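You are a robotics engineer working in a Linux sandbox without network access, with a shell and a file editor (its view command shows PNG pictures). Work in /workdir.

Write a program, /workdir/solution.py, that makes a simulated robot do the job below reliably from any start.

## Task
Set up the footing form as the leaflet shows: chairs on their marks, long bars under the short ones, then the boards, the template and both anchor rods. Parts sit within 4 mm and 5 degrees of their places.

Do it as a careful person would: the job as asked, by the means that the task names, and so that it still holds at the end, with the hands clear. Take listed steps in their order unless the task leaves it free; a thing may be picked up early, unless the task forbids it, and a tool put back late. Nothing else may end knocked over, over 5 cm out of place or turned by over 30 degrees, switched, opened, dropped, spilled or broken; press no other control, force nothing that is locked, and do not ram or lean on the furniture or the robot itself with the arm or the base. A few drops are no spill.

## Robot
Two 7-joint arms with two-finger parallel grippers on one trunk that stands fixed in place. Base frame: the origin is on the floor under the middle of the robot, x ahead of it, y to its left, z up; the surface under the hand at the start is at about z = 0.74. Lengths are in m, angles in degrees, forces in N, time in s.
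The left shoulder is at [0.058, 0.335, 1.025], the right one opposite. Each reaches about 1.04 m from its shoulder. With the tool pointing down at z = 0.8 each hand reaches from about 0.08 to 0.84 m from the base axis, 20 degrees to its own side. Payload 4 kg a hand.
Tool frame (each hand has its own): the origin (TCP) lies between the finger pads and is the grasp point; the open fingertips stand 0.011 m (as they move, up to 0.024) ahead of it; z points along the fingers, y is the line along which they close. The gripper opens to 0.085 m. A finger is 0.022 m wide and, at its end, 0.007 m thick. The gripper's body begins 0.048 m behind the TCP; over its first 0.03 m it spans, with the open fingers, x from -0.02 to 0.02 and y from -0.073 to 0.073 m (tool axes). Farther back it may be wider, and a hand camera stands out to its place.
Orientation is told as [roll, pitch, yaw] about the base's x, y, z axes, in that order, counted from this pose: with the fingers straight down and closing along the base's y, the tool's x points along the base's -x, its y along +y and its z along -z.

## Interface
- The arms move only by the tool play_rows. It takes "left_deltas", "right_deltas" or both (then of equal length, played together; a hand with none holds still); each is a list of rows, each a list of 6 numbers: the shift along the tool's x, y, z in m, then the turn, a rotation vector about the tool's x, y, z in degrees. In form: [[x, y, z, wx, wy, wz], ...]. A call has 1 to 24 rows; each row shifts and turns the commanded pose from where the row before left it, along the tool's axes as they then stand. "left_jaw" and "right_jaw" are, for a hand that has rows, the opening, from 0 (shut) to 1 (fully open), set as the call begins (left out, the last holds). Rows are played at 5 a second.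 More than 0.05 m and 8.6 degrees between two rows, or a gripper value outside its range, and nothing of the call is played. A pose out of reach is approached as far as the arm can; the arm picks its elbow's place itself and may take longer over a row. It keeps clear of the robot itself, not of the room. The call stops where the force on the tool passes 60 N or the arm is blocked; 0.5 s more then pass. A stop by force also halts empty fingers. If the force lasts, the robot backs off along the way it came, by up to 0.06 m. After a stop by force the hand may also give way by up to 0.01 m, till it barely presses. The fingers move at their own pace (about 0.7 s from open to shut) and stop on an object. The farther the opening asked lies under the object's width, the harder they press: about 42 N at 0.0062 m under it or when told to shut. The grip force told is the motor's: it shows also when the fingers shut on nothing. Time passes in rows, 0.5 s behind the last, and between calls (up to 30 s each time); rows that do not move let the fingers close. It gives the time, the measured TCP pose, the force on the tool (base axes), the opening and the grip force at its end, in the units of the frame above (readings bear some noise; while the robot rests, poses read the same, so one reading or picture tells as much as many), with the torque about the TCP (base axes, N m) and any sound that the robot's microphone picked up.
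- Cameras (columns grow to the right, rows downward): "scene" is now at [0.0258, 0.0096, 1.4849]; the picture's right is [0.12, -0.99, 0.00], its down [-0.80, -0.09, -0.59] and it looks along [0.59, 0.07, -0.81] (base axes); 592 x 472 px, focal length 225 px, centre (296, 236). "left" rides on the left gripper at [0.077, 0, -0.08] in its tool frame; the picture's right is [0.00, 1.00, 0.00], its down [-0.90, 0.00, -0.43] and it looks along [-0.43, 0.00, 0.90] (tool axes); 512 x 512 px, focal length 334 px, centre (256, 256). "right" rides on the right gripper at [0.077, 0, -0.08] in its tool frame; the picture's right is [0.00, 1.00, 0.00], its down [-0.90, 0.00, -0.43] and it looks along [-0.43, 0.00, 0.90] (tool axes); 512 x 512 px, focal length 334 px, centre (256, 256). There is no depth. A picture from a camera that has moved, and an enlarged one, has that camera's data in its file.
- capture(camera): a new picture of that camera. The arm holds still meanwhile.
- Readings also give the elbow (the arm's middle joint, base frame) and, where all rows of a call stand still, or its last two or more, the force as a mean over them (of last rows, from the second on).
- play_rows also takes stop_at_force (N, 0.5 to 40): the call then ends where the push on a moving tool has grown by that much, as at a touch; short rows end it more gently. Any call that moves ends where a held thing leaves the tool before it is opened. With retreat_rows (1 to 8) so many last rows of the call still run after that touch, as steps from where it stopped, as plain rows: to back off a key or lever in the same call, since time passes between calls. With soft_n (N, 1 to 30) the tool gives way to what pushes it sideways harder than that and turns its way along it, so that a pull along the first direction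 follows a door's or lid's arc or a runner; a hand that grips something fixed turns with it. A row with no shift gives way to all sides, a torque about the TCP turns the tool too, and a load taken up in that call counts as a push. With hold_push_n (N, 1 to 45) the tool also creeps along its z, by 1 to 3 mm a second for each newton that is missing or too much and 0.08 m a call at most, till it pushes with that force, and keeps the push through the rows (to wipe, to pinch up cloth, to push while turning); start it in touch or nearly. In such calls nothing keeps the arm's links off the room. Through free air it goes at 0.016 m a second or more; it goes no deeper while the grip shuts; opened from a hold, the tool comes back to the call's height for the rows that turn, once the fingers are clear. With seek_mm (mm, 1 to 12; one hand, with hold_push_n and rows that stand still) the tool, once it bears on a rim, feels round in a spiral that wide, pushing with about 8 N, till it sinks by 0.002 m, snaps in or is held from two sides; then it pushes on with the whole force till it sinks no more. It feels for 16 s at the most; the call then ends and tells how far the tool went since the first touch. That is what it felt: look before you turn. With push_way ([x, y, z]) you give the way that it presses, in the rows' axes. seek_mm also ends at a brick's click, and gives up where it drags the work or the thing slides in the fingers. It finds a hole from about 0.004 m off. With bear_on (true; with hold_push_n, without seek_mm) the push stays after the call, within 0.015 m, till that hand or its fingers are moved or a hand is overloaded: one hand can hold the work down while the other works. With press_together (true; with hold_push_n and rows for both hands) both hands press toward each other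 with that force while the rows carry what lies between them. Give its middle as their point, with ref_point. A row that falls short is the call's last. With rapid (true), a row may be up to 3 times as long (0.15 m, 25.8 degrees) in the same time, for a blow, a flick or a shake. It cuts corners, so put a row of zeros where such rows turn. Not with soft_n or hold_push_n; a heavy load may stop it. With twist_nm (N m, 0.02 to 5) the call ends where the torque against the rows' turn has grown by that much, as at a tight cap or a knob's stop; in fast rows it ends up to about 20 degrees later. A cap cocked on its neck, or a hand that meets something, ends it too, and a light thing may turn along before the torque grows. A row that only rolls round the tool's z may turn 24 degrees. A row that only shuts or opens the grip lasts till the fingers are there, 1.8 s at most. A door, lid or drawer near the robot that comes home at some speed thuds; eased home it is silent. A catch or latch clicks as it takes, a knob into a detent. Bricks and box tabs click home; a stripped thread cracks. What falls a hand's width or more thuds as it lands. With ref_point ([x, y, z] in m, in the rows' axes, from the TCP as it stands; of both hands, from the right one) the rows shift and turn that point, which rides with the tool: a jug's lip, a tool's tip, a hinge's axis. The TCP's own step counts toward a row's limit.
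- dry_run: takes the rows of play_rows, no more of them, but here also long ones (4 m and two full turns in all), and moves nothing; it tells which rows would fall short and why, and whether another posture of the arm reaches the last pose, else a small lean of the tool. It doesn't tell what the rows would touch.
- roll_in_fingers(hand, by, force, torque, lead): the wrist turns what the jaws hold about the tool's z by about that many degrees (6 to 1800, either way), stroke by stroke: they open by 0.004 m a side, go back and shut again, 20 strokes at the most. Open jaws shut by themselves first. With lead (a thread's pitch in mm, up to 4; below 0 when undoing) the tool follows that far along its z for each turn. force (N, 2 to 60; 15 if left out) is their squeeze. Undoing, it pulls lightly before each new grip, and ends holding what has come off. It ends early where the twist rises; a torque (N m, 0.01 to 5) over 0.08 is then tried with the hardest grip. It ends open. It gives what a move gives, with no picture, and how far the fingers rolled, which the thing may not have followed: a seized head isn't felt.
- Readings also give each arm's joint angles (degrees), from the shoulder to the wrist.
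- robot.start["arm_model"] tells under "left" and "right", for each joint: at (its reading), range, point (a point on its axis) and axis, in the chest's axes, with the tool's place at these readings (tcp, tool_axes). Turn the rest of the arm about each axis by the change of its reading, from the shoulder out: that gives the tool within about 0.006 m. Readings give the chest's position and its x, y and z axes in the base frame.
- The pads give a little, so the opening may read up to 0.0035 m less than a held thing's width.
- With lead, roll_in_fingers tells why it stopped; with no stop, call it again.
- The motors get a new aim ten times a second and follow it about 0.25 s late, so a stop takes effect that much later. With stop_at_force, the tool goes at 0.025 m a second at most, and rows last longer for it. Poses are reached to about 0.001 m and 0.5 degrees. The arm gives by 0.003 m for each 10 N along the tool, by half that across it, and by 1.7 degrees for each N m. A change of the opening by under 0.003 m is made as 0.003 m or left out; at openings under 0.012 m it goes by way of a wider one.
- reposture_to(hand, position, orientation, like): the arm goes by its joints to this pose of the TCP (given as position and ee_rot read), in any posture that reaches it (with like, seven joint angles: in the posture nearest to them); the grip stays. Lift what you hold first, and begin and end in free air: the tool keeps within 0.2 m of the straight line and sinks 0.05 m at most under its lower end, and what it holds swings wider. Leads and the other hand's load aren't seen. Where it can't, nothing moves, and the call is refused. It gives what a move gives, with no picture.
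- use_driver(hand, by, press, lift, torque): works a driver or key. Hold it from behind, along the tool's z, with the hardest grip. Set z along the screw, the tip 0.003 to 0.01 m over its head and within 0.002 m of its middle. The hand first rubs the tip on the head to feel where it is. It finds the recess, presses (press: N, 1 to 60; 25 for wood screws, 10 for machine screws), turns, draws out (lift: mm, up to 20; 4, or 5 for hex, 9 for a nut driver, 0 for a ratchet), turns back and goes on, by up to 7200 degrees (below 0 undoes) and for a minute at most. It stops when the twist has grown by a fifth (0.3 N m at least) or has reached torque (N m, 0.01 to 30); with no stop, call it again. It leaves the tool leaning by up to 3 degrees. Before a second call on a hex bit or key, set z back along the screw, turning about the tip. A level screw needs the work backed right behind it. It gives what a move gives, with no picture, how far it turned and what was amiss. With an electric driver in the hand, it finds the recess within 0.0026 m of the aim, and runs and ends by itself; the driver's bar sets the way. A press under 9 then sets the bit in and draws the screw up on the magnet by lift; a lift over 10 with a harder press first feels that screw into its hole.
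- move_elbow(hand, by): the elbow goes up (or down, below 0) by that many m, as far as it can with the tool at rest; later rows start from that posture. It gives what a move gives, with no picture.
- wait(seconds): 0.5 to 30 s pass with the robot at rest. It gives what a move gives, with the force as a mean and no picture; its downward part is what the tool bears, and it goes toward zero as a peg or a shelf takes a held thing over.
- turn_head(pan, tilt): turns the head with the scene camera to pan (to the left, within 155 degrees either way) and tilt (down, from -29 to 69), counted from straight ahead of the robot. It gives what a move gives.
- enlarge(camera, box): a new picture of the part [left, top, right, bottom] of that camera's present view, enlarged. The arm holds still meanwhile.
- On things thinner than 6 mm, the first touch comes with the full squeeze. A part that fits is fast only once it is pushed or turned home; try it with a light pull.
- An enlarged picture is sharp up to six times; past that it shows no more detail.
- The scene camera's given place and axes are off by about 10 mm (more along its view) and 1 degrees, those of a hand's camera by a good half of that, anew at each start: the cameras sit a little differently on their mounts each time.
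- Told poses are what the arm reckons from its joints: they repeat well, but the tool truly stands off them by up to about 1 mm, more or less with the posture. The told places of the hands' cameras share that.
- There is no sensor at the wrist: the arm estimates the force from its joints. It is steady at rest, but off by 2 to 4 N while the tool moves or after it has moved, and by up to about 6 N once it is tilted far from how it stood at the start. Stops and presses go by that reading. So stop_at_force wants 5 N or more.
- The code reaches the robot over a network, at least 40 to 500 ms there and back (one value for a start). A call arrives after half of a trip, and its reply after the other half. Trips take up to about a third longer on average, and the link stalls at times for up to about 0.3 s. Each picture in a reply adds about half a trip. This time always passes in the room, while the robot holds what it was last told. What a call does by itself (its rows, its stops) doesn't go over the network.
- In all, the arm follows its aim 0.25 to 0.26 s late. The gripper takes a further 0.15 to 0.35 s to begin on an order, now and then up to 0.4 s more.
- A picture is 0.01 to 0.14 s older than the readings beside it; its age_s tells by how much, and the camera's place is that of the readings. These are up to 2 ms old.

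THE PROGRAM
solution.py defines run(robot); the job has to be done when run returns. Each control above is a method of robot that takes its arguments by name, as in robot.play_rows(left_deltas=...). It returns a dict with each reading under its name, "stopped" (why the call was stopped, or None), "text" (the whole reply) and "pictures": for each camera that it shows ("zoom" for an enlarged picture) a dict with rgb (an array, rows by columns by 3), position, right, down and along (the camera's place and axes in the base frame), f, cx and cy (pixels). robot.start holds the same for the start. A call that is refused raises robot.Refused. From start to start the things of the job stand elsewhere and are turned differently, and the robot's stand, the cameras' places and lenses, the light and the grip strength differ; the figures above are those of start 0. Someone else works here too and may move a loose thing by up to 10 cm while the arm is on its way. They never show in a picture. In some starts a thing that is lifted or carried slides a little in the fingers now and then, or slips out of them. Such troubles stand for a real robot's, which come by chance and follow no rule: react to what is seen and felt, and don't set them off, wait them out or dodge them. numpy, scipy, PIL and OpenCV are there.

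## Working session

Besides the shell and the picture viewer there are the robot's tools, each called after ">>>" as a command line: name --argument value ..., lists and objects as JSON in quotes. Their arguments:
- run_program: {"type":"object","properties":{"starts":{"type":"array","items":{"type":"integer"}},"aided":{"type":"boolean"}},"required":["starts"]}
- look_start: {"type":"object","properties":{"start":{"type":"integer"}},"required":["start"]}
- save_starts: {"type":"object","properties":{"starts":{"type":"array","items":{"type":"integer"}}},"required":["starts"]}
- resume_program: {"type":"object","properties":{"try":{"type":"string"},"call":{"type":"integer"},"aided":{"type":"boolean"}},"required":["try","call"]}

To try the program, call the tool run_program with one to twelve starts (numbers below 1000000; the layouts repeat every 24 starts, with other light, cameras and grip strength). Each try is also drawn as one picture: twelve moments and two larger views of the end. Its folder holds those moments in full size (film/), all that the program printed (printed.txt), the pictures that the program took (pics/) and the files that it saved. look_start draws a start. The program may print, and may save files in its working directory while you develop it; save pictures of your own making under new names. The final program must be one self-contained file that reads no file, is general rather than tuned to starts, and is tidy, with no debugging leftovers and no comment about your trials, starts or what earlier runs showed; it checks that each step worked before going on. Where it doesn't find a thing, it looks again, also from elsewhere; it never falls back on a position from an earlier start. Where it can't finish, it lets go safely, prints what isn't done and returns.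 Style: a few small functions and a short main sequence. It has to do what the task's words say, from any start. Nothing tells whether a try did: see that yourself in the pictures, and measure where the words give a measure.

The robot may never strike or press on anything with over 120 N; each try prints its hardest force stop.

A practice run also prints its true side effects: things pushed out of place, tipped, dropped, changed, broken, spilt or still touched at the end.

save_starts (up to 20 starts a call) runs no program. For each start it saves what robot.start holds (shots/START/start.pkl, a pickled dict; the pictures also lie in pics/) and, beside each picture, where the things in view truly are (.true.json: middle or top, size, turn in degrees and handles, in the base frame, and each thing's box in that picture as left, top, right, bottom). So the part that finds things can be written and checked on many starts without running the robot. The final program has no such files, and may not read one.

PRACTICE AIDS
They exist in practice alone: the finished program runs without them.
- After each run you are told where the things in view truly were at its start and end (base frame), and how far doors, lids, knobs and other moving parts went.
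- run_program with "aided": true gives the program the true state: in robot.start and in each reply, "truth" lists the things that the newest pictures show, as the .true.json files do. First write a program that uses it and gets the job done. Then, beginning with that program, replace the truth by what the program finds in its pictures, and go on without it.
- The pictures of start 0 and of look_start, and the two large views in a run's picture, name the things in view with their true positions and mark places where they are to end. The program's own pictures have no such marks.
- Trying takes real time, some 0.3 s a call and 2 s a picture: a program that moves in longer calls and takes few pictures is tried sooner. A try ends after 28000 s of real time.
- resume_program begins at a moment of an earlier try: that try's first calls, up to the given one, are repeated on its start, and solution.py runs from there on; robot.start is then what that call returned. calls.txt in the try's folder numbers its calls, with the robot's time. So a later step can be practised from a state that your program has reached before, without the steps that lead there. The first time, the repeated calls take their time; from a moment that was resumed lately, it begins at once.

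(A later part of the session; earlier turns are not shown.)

```bash
cd /workdir && ls -la . src dev && cat src/a_geo.py
```

```text
.:
total 64
drwxr-xr-x  8 agent agent  4096 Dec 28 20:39 .
drwxr-xr-x 22 root  root   4096 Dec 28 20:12 ..
drwxr-xr-x  2 agent agent  4096 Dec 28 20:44 dev
drwxr-xr-x  2 agent agent  4096 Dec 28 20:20 pics
drwxr-xr-x 13 agent agent  4096 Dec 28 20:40 runs
drwxr-xr-x 26 agent agent  4096 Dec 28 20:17 shots
-rw-r--r--  1 agent agent 25992 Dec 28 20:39 solution.py
drwxr-xr-x  2 agent agent  4096 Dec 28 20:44 src
drwxr-xr-x  3 agent agent  4096 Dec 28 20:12 start0

dev:
total 64
drwxr-xr-x 2 agent agent 4096 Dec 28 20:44 .
drwxr-xr-x 8 agent agent 4096 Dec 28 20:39 ..
-rw-r--r-- 1 agent agent 1643 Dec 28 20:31 P0.pkl
-rw-r--r-- 1 agent agent 1463 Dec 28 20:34 P1.pkl
-rw-r--r-- 1 agent agent 1994 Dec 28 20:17 base.py
-rw-r--r-- 1 agent agent 2015 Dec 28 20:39 collect.py
-rw-r--r-- 1 agent agent 1437 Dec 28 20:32 kin.py
-rw-r--r-- 1 agent agent 1633 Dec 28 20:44 load.py
-rw-r--r-- 1 agent agent  810 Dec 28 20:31 m1.py
-rw-r--r-- 1 agent agent  652 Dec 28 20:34 m2.py
-rw-r--r-- 1 agent agent 2142 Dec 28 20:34 m3.py
-rw-r--r-- 1 agent agent 4091 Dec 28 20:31 meas.py
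-rw-r--r-- 1 agent agent  777 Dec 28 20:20 mont.py
-rw-r--r-- 1 agent agent 1129 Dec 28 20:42 t1.py
-rw-r--r-- 1 agent agent  661 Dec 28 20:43 t2.py
-rw-r--r-- 1 agent agent 1968 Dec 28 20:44 t3.py

src:
total 56
drwxr-xr-x 2 agent agent  4096 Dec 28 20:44 .
drwxr-xr-x 8 agent agent  4096 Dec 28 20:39 ..
-rw-r--r-- 1 agent agent 13201 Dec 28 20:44 a_geo.py
-rw-r--r-- 1 agent agent  5921 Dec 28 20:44 b_view.py
-rw-r--r-- 1 agent agent  6019 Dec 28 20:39 c_arm.py
-rw-r--r-- 1 agent agent 12425 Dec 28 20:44 d_find.py
"""Sets up the footing form: chairs, long bars, short bars, boards, template, anchor rods.

Parts are found by colour and shape, then measured by fitting their edge models to the
pictures. All poses are 4x4 matrices in the base frame; lengths in m, angles in radians.
"""
from functools import cached_property, lru_cache
from itertools import product

import cv2
import numpy as np
from numpy.linalg import inv, norm
from scipy.ndimage import gaussian_filter1d
from scipy.optimize import least_squares
from scipy.spatial.transform import Rotation

DEG = np.pi / 180
TABLE = 0.74


# ---------------------------------------------------------------- geometry

def frame(shift=(0, 0, 0), turn=(0, 0, 0)):
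    pose = np.eye(4)
    pose[:3, :3] = Rotation.from_rotvec(turn).as_matrix()
    pose[:3, 3] = shift
    return pose


def flat(x, y, z, yaw=0.0):
    return frame((x, y, z), (0, 0, yaw))


def nudge(six):
    return frame(six[:3], six[3:6])


def raised(pose, height):
    return frame((0, 0, height)) @ pose


def apply(pose, points):
    return np.asarray(points) @ pose[:3, :3].T + pose[:3, 3]


def turn_of(pose):
    return Rotation.from_matrix(pose[:3, :3]).as_rotvec()


def yaw_of(pose):
    return np.arctan2(pose[1, 0], pose[0, 0])


def wrap(angle):
    return (angle + np.pi) % (2 * np.pi) - np.pi


def unit(vectors):
    return vectors / np.maximum(norm(vectors, axis=-1, keepdims=True), 1e-12)


def gap(a, b):
    """Distance and angle between two poses."""
    return norm(a[:3, 3] - b[:3, 3]), norm(turn_of(inv(a) @ b))


def tool_pose(point, heading, lean=(0, 0)):
    """Fingers down, camera toward the heading, then the fingers swung toward the lean."""
    return frame(point, (lean[1], -lean[0], 0)) @ flat(0, 0, 0, heading) @ np.diag([1., -1, -1, 1])


def heading_and_lean(tool):
    lean = unit(tool[:2, 2]) * np.arccos(np.clip(-tool[2, 2], -1, 1))
    return yaw_of(frame(turn=(-lean[1], lean[0], 0)) @ tool), lean


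# ---------------------------------------------------------------- shapes

class Shape:
    """Boxes and cylinders (along x) that hide and obstruct, and edges to match in pictures.

    An edge sample is a row: point, tangent, and the side that is brighter (zero if unknown).
    """

    def __init__(self, spacing=0.004):
        self.spacing, self.boxes, self.cylinders = spacing, [], []
        self.edges = np.zeros((0, 9))

    def box(self, x, y, z):
        self.boxes.append(np.sort([x, y, z]).T)

    def cylinder(self, start, end, radius, dark=False):
        self.cylinders.append((start, end, radius, dark))
        self.box((start, end), (-radius, radius), (-radius, radius))

    def line(self, a, b, bright=(0, 0, 0)):
        a, b = np.array(a, float), np.array(b, float)
        count = max(1, round(norm(b - a) / self.spacing))
        rows = [np.r_[a + (b - a) * (i + 0.5) / count, unit(b - a), bright] for i in range(count)]
        self.edges = np.vstack([self.edges, rows])

    def outline(self, x, y, z, inside=0, corner=0.0):
        """A level rectangle; inside is 1 where it is brighter than its surroundings, -1 where darker."""
        (x0, x1), (y0, y1) = sorted(x), sorted(y)
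        for side, sign in ((y0, inside), (y1, -inside)):
            self.line((x0 + corner, side, z), (x1 - corner, side, z), (0, sign, 0))
        for side, sign in ((x0, inside), (x1, -inside)):
            self.line((side, y0 + corner, z), (side, y1 - corner, z), (sign, 0, 0))

    def uprights(self, xs, ys, z):
        for x, y in product(xs, ys):
            self.line((x, y, z[0]), (x, y, z[1]))

    def hole(self, x, z, radius):
        for angle in np.arange(12) * np.pi / 6:
            out = np.array([np.cos(angle), np.sin(angle), 0])
            self.edges = np.vstack([self.edges, np.r_[(x, 0, z) + radius * out, -out[1], out[0], 0, out]])

    def samples(self, eye):
        """The edges, with the outlines that the cylinders show to an eye in the shape's frame."""
        rows = [self.edges]
        toward = np.r_[0, unit(eye[1:])]
        across = np.cross((1, 0, 0), toward)
        for start, end, radius, dark in self.cylinders:
            count = max(1, round((end - start) / self.spacing))
            along = np.outer(start + (end - start) * (np.arange(count) + 0.5) / count, (1, 0, 0))
            cosine = min(radius / max(norm(eye[1:]), 1e-6), 1)
            for sign in (-1, 1):
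                out = cosine * toward + sign * np.sqrt(1 - cosine ** 2) * across
                rows.append(np.c_[along + radius * out, np.tile(np.r_[1, 0, 0, dark * out], (count, 1))])
            for x, sign in ((start, -1), (end, 1)):
                facing = np.sign(eye[0] - x) == sign
                angles = np.linspace(-1.1, 1.1, int(radius / 0.0009)) + np.pi * facing
                out = np.outer(np.cos(angles), toward) + np.outer(np.sin(angles), across)
                rows.append(np.c_[(x, 0, 0) + radius * out, np.cross((1, 0, 0), out),
                                  np.tile((dark * sign, 0, 0), (len(out), 1))])
        return np.vstack(rows)

    @cached_property
    def core(self):
        """Points spread through the inside of the boxes."""
        points = []
        for low, high in self.boxes:
            counts = np.ceil((high - low) / (2.5 * self.spacing)).astype(int)
            axes = [a + (b - a) * (np.arange(n) + 0.5) / n for a, b, n in zip(low, high, counts)]
            points.append(np.stack(np.meshgrid(*axes), -1).reshape(-1, 3))
        return np.vstack(points)

    def skin(self, spacing):
        """Points on the faces of the boxes."""
        points = []
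        for low, high in self.boxes:
            axes = [np.linspace(a, b, int(np.ceil((b - a) / spacing)) + 1) for a, b in zip(low, high)]
            grid = np.stack(np.meshgrid(*axes), -1).reshape(-1, 3)
            points.append(grid[((grid == low) | (grid == high)).any(1)])
        return np.vstack(points)


def both(half):
    return -half, half


THICK, HIGH, NOTCH, NOTCH_DEPTH = 0.019, 0.0889, 0.0206, 0.045
MARK_X, MARK_Y = 0.075, 0.05
WALL_X, WALL_Y = 0.1365, 0.1111
PLATE, SEAT, CHAIR_HIGH, PIN = 0.013, 0.033, 0.06, 0.016
BAR = 0.0127
ROD_HOLE, ROD_BELOW, NUT_TOP, ROD_TOP, WASHER = 0.035, 0.08, 0.014, 0.035, 0.016


def casting_shape():
    shape = Shape(0.007)
    shape.box(both(0.1845), both(0.157), (-PLATE, 0))
    shape.outline(both(0.1843), both(0.157), -0.0005)
    for x, y in product(both(MARK_X), both(MARK_Y)):
        for half, inside in ((0.0245, 1), (0.0215, -1)):
            shape.outline((x - half, x + half), (y - half, y + half), 0, inside, 0.003)
    for sign in (-1, 1):
        for x, y in (((sign * 0.147, sign * 0.166), both(0.07)), (both(0.08), (sign * 0.1215, sign * 0.1405))):
            shape.box(x, y, (0, 0.0117))
            shape.outline(x, y, 0.0117, 1)
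    return shape


def chair_shape():
    shape = Shape(0.003)
    shape.box(both(0.02), both(0.02), (0, 0.0035))
    shape.outline(both(0.02), both(0.02), 0.0035, corner=0.005)
    shape.outline(both(0.02), both(0.02), 0, corner=0.005)
    shape.box(both(0.0115), both(0.0115), (SEAT - 0.004, SEAT))
    shape.outline(both(0.0115), both(0.0115), SEAT, corner=0.005)
    for sx, sy in product((-1, 1), repeat=2):
        x, y = (sx * 0.007, sx * 0.0135), (sy * 0.007, sy * 0.0135)
        tip_x, tip_y = (sx * 0.0105, sx * 0.0135), (sy * 0.0105, sy * 0.0135)
        shape.box(x, y, (0.0035, 0.05))
        shape.box(tip_x, tip_y, (0.05, CHAIR_HIGH))
        shape.uprights(x, y, (0.005, 0.049))
        shape.uprights(x[1:], y[1:], (0.049, CHAIR_HIGH))
        shape.outline(tip_x, tip_y, CHAIR_HIGH)
    return shape


def bar_shape(length):
    shape = Shape()
    shape.cylinder(-length / 2, length / 2, BAR / 2, dark=True)
    return shape


def board_shape(notch_at, open_above):
    """A board on its edge, with a notch near each end; those with notches above carry a pin."""
    shape, y, top = Shape(), both(THICK / 2), HIGH - 0.0007
    inner, outer, end = notch_at - NOTCH / 2, notch_at + NOTCH / 2, notch_at + 0.0299
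    floor = HIGH - NOTCH_DEPTH if open_above else NOTCH_DEPTH
    body, toothed = ((0, floor), (floor, top)) if open_above else ((floor, top), (0, floor))
    teeth = [(-end, -outer), both(inner), (outer, end)]
    shape.box(both(end), y, body)
    for x in teeth:
        shape.box(x, y, toothed)
    for x in teeth if open_above else [both(end)]:
        shape.outline(x, y, top, 1)
    for x in [both(end)] if open_above else teeth:
        shape.outline(x, y, 0.0003)
    for x in ((-outer, -inner), (inner, outer)):
        shape.outline(x, y, floor)
        shape.uprights(x, y, toothed)
    shape.uprights(both(end), y, (0, top))
    if open_above:
        shape.box(both(0.003), both(0.003), (top, HIGH + PIN))
    return shape


def template_shape():
    shape = Shape()
    shape.box(both(0.158), both(0.019), (0, THICK - 0.0007))
    for z in (0.0007, THICK - 0.0007):
        shape.outline(both(0.158), both(0.019), z)
    for sign, (x, radius) in product((-1, 1), ((ROD_HOLE, 0.0069), (WALL_X, 0.00365))):
        shape.hole(sign * x, THICK - 0.0009, radius)
    return shape


def rod_shape():
    """Along x from the tip to the top, with the origin under the washer."""
    shape = Shape(0.003)
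    for start, end, radius in ((-ROD_BELOW, 0, 0.006), (0, 0.003, WASHER), (0.003, NUT_TOP, 0.0103),
                               (NUT_TOP, ROD_TOP, 0.006)):
        shape.cylinder(start, end, radius)
    return shape


def block_shape():
    shape = Shape()
    shape.box(both(0.065), both(0.03), (0, 0.0395))
    shape.outline(both(0.065), both(0.03), 0.0395, 1)
    for x in both(0.03):
        shape.hole(x, 0.04, 0.0072)
    return shape


def rest_shape():
    shape = Shape()
    for sign in (-1, 1):
        beam, rail = (sign * 0.048, sign * 0.067), (sign * 0.069, sign * 0.083)
        shape.box(both(0.085), beam, (0, 0.013))
        shape.box(rail, both(0.048), (0, 0.01))
        shape.outline(rail, both(0.048), 0.01, 1)
        for x in ((-0.085, -0.074), (-0.052, -0.032), (-0.01, 0.01), (0.032, 0.052), (0.074, 0.085)):
            shape.box(x, beam, (0.013, 0.022))
            shape.outline(x, beam, 0.022, 1)
    return shape


def leaflet_shape():
    """Behind its lower edge, which runs along y."""
    shape = Shape()
    for step in range(6):
        shape.box((0.028 * step, 0.2), both(0.212), (0, 0.045 * (step + 1)))
    return shape


def fingertip_reach(opening):
    return np.sqrt(0.0572 ** 2 - (opening / 2 - 0.0055) ** 2) - 0.0329


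def gripper_shape(opening):
    shape, half, tip = Shape(), opening / 2, fingertip_reach(opening)
    for sign in (-1, 1):
        for x, inner, outer, near, far in ((0.011, 0, 0.007, 0.012, 0), (0.011, 0, 0.010, 0.024, 0.012),
                                           (0.011, 0, 0.014, 0.038, 0.024), (0.0195, 0.002, 0.032, 0.072, 0.038)):
            shape.box(both(x), (sign * (half + inner), sign * (half + outer)), (tip - near, tip - far))
    shape.box(both(0.02), both(0.073), (-0.1, -0.048))
    shape.box(both(0.04), both(0.045), (-0.15, -0.075))
    shape.box(both(0.047), both(0.047), (-0.31, -0.15))
    shape.box((0.047, 0.08), both(0.047), (-0.2, -0.14))
    shape.box((0.058, 0.106), both(0.02), (-0.12, -0.074))
    return shape


SHAPES = {
    "casting board": casting_shape(), "chair": chair_shape(),
    "long bar": bar_shape(0.21), "short bar": bar_shape(0.16),
    "short board": board_shape(WALL_Y, True), "long board": board_shape(WALL_X, False),
    "template": template_shape(), "rod": rod_shape(),
    "rod block": block_shape(), "bar rest": rest_shape(), "leaflet": leaflet_shape(),
}


class Thing:
    def __init__(self, kind, pose, shape=None):
        self.kind, self.pose, self.shape = kind, pose, shape or SHAPES[kind]

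    @property
    def at(self):
        return self.pose[:3, 3]

    def moved(self, pose):
        return Thing(self.kind, pose, self.shape)

    def distance(self, points):
        """Of each point from the thing's boxes; below zero inside."""
        boxes = np.array(self.shape.boxes)
        local = apply(inv(self.pose), points)[:, None]
        out = np.maximum(boxes[:, 0] - local, local - boxes[:, 1])
        return (norm(np.maximum(out, 0), axis=2) + np.minimum(out.max(2), 0)).min(1)

    def hides(self, points, eye):
        """Which points lie behind the thing, seen from the eye."""
        boxes = np.array(self.shape.boxes)
        back = inv(self.pose)
        eye, points = apply(back, eye), apply(back, points)
        ray = (points - eye)[:, None] + 1e-9
        a, b = (boxes[:, 0] + 0.0004 - eye) / ray, (boxes[:, 1] - 0.0004 - eye) / ray
        enter, leave = np.minimum(a, b).max(2), np.maximum(a, b).min(2)
        if self.shape.cylinders:
            radii = np.array([c[2] for c in self.shape.cylinders]) - 0.0004
            square = (ray[..., 1:] ** 2).sum(2)
            middle = -(ray[..., 1:] @ eye[1:]) / square
            spread = middle ** 2 - (eye[1:] @ eye[1:] - radii ** 2) / square
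            half = np.where(spread > 0, np.sqrt(abs(spread)), -1)
            enter, leave = np.maximum(enter, middle - half), np.minimum(leave, middle + half)
        return ((enter < leave) & (enter < 1) & (leave > 0)).any(1)
```

```bash
cd /workdir && cat src/b_view.py src/c_arm.py
```

```text
# ---------------------------------------------------------------- pictures and edge fitting

class View:
    """A picture, the pose of its camera, and the parts of the robot that may be in the way."""

    def __init__(self, picture, correction, blockers, tint=None):
        self.rgb, self.tint, self.cues = picture["rgb"].astype(np.float32), tint, {}
        self.focal, self.centre = picture["f"], np.array([picture["cx"], picture["cy"]]) - 0.5
        self.pose, self.blockers = correction @ told_pose(picture), blockers

    @property
    def eye(self):
        return self.pose[:3, 3]

    def pixels(self, seen):
        """Of points in the camera's frame."""
        return seen[..., :2] / np.maximum(seen[..., 2:], 1e-3) * self.focal + self.centre

    def project(self, points):
        return self.pixels(apply(inv(self.pose), points))

    def shows(self, pixels, margin=3):
        return ((pixels > margin) & (pixels < np.array(self.rgb.shape[1::-1]) - 1 - margin)).all(-1)

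    def sees(self, points, things=()):
        clear = self.shows(self.project(points))
        for thing in [*self.blockers, *things]:
            clear[clear] = ~thing.hides(points[clear], self.eye)
        return clear


def told_pose(picture):
    pose = frame(picture["position"])
    pose[:3, :3] = Rotation.from_matrix(np.c_[picture["right"], picture["down"], picture["along"]]).as_matrix()
    return pose


def lookup(image, pixels):
    pixels = pixels.astype(np.float32)
    return cv2.remap(image, pixels[..., 0], pixels[..., 1], cv2.INTER_LINEAR, borderMode=cv2.BORDER_REPLICATE)


class Trace:
    """The edge samples of a thing that a view shows, and the picture's edges next to them."""

    def __init__(self, view, thing, others):
        samples = thing.shape.samples(apply(inv(thing.pose), view.eye))
        self.view = view
        self.samples = samples[view.sees(apply(thing.pose, samples[:, :3]), [thing, *others])]
        self.points = self.samples[:, :3]

    def search(self, seen_pose, width):
        """Looks across each sample for the strongest few edges within that many pixels."""
        def pixels(offsets):
            return self.view.pixels(apply(seen_pose, self.points + 1e-4 * offsets))
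        self.origin = pixels(0)
        tangent = unit(pixels(self.samples[:, 3:6]) - self.origin)
        self.normal = tangent[:, ::-1] * (1, -1)
        polarity = np.sign(((pixels(self.samples[:, 6:]) - self.origin) * self.normal).sum(1))[:, None]
        steps = np.arange(-width - 3, width + 3.1, 0.5)
        across = self.origin[:, None] + steps[:, None] * self.normal[:, None]
        colours = sum(lookup(self.view.rgb, across + k * tangent[:, None]) for k in (-2, -1, 0, 1, 2)) / 5
        slope = 2 * gaussian_filter1d(colours, 1.5, axis=1, order=1)
        strength = np.where(polarity, polarity * slope.mean(2), norm(slope, axis=2) / 1.73)
        left, middle, right = strength[:, 4:-6], strength[:, 5:-5], strength[:, 6:-4]
        peaks = np.where((middle > left) & (middle >= right), middle, 0)
        fine = steps[5:-5] + 0.25 * (left - right) / np.minimum(left - 2 * middle + right, -1e-6)
        best = np.argsort(-peaks, axis=1)[:, :4]
        peaks = np.take_along_axis(peaks, best, 1)
        self.found = np.take_along_axis(fine, best, 1)
        self.weight = np.clip((peaks - 1.5) / 5, 0, 1) * np.clip(peaks / (0.5 * peaks[:, :1] + 1e-6), 0, 1)

    def offsets(self, seen_pose):
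        return ((self.view.pixels(apply(seen_pose, self.points)) - self.origin) * self.normal).sum(1)

    def pull(self, offsets, spread):
        """How far each sample lies from its likely edge, and how sure that is."""
        misses = self.found - offsets[:, None]
        likely = self.weight * np.exp(-0.5 * (misses / spread) ** 2)
        total = likely.sum(1)
        return (likely * misses).sum(1) / (total + 1e-9), total / (total + 0.2)


def align(pairs, arrange, sigma, widths):
    """Finds the parameters, each with its prior spread, that lay the models on the pictures' edges.

    pairs holds (view, thing, other things); arrange gives the camera's and the thing's pose for
    each pair. Returns the parameters, the share of samples that met an edge, their count, and
    the parameters' remaining spreads.
    """
    sigma = np.array(sigma, float)
    values, share, count, normal = np.zeros(len(sigma)), 0.0, 0, np.diag(sigma ** -2)

    def seen(parameters):
        return [inv(camera) @ pose for camera, pose in arrange(parameters)]

    for width in widths:
        traces = [(i, Trace(view, thing.moved(view.pose @ pose), others))
                  for i, ((view, thing, others), pose) in enumerate(zip(pairs, seen(values)))]
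        traces = [(i, trace) for i, trace in traces if len(trace.points)]
        if not traces:
            return values, 0.0, 0, sigma
        for i, trace in traces:
            trace.search(seen(values)[i], width)

        def offsets(parameters):
            poses = seen(parameters)
            return np.concatenate([trace.offsets(poses[i]) for i, trace in traces])

        start, begun = offsets(values), values.copy()
        slopes = np.stack([(offsets(values + step) - start) / 1e-5 for step in 1e-5 * np.eye(len(sigma))], 1)
        cuts = np.cumsum([len(trace.points) for _, trace in traces])[:-1]
        for spread in np.geomspace(width / 2, max(width / 6, 0.7), 8):
            now = np.split(start + slopes @ (values - begun), cuts)
            misses, sure = np.hstack([trace.pull(part, spread) for (_, trace), part in zip(traces, now)])
            weights = sure / max(spread, 1) ** 2
            normal = slopes.T @ (weights[:, None] * slopes) + np.diag(sigma ** -2)
            values = values + np.linalg.solve(normal, slopes.T @ (weights * misses) - values / sigma ** 2)
        share, count = np.mean((sure > 0.4) & (abs(misses) < 1.2)), len(sure)
    return values, share, count, np.sqrt(np.diag(inv(normal)))


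# ---------------------------------------------------------------- arms

UPPER_ARM, FOREARM, WRIST, FULL_OPEN = 0.4208, 0.3143, 0.3095, 0.085
CAMERA = frame((0.077, 0, -0.08), (0, -25.4 * DEG, 0))


class Setback(Exception):
    """A step that did not work and may be tried again."""


class Arm:
    """One arm. Its poses are the told ones, corrected by what its camera has seen."""

    def __init__(self, cell, name):
        self.cell, self.robot, self.name = cell, cell.robot, name
        self.side = 1 if name == "left" else -1
        start = self.robot.start
        self.shoulder = np.add(start["chest position"], start["arm_model"][name]["point"][1])
        self.offset, self.mount = np.eye(4), np.eye(4)
        self.aim = self.told()
        self.parked = False

    def read(self, what):
        return np.array(self.cell.reply[f"{self.name}_{what}"], float)

    def told(self):
        turn = Rotation.from_euler("xyz", self.read("ee_rot"), degrees=True).as_rotvec()
        return frame(self.read("position"), turn) @ np.diag([-1., 1, -1, 1])

    @property
    def pose(self):
        return self.offset @ self.told()

    def bearing(self, point):
        return np.arctan2(*(point - self.shoulder)[1::-1])

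    def twist(self, tool):
        """About how far the last joint stands from the middle of its range."""
        return wrap(heading_and_lean(tool)[0] - self.bearing(apply(tool, (0, 0, -WRIST))))

    def strain(self, tool):
        """How awkward the pose is with the elbow up; infinite out of reach."""
        span = apply(tool, (0, 0, -WRIST)) - self.shoulder
        length = norm(span)
        if not 0.28 < length < 0.727:
            return np.inf
        along = span / length
        sine = np.sqrt(1 - ((FOREARM ** 2 + length ** 2 - UPPER_ARM ** 2) / (2 * FOREARM * length)) ** 2)
        forearm = along * np.sqrt(1 - sine ** 2) - sine * unit((0, 0, 1) - along[2] * along)
        bend, twist = np.arccos(np.clip(forearm @ tool[:3, 2], -1, 1)), abs(self.twist(tool))
        if bend > 112 * DEG or twist > 140 * DEG:
            return np.inf
        return (max(length - 0.66, 0.38 - length, 0) / 0.04) ** 2 + (twist / (100 * DEG)) ** 4 \
            + (max(bend - 90 * DEG, 0) / (15 * DEG)) ** 2

    def between(self, a, b, step=0.045, turn=7.5 * DEG):
        """Poses on the straight way from a to b that keep the last joint inside its range."""
        (heading, lean), (goal_heading, goal_lean) = heading_and_lean(a), heading_and_lean(b)
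        swing = wrap(goal_heading - heading)
        swing += 2 * np.pi * round((self.twist(b) - self.twist(a) - swing) / (2 * np.pi))
        count = max(norm(b[:3, 3] - a[:3, 3]) / step, (abs(swing) + norm(goal_lean - lean)) / turn, 1)
        return [tool_pose(a[:3, 3] + t * (b[:3, 3] - a[:3, 3]), heading + t * swing, lean + t * (goal_lean - lean))
                for t in np.linspace(0, 1, int(np.ceil(count)) + 1)[1:]]

    def rows(self, goals, **sizes):
        """The told poses on the way through the goals, and the rows that lead there."""
        poses = [self.aim]
        for goal in goals:
            poses += self.between(poses[-1], inv(self.offset) @ goal, **sizes)
        steps = [inv(a) @ b for a, b in zip(poses, poses[1:])]
        return poses[1:], [np.r_[step[:3, 3], turn_of(step) / DEG].tolist() for step in steps]

    def play(self, rows, aim, opening=None, **options):
        if opening is not None:
            options[f"{self.name}_jaw"] = float(np.clip(opening / FULL_OPEN, 0, 1))
        reply = self.cell.reply = self.robot.play_rows(**{f"{self.name}_deltas": rows}, **options)
        distance, angle = gap(aim, self.told())
        self.aim = self.told() if reply["stopped"] or distance > 0.002 or angle > DEG else aim
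        self.parked = False
        return not reply["stopped"] and distance < 0.006 and angle < 3 * DEG

    def move(self, *goals, step=0.045, **options):
        """Goes through the goals; tells whether it got there."""
        poses, rows = self.rows(goals, step=step)
        return all(self.play(rows[i:i + 24], poses[i:i + 24][-1], **options) for i in range(0, len(rows), 24))

    def set_jaws(self, opening):
        self.play([[0.0] * 6] * 2, self.aim, opening)

    def can_follow(self, goals):
        rows = self.rows(goals, step=0.5, turn=45 * DEG)[1]
        return "fall short" not in self.robot.dry_run(**{f"{self.name}_deltas": rows[:24]})["text"]

    def reposture(self, tool):
        """Goes by the joints to the pose, with the elbow up and the wrist unwound."""
        told = inv(self.offset) @ tool
        angles = Rotation.from_matrix(told[:3, :3] @ np.diag([-1, 1, -1])).as_euler("xyz", degrees=True)
        like = [-self.side * self.bearing(told[:3, 3]) / DEG, 25, 0, 85, 0, 60, -self.side * self.twist(told) / DEG]
        self.cell.reply = self.robot.reposture_to(hand=self.name, position=told[:3, 3].tolist(),
                                                  orientation=angles.tolist(), like=[float(a) for a in like])
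        self.aim = self.told()

    def solids(self):
        """The gripper and the links, as they stand."""
        tool = self.pose
        things = [Thing("hand", tool, gripper_shape(min(self.read("opening"), FULL_OPEN)))]
        joints = [self.shoulder, self.read("elbow"), apply(tool, (0, 0, -WRIST))]
        for a, b in zip(joints, joints[1:]):
            link = Shape()
            link.cylinder(-0.05, norm(b - a) + 0.05, 0.06)
            axis = np.cross((1, 0, 0), b - a)
            things.append(Thing("link", frame(a, unit(axis) * np.arctan2(norm(axis), (b - a)[0])), link))
        return things

    def viewpoint(self, target, distance, twist=0.0, lean=25 * DEG, aside=0.0):
        """The tool pose from which the camera looks at the target from that far."""
        bearing = self.bearing(target)
        tool = tool_pose((0, 0, 0), bearing + twist, lean * np.array([np.cos(bearing + aside), np.sin(bearing + aside)]))
        return frame(target - apply(tool @ CAMERA, (0, 0, distance))) @ tool
```

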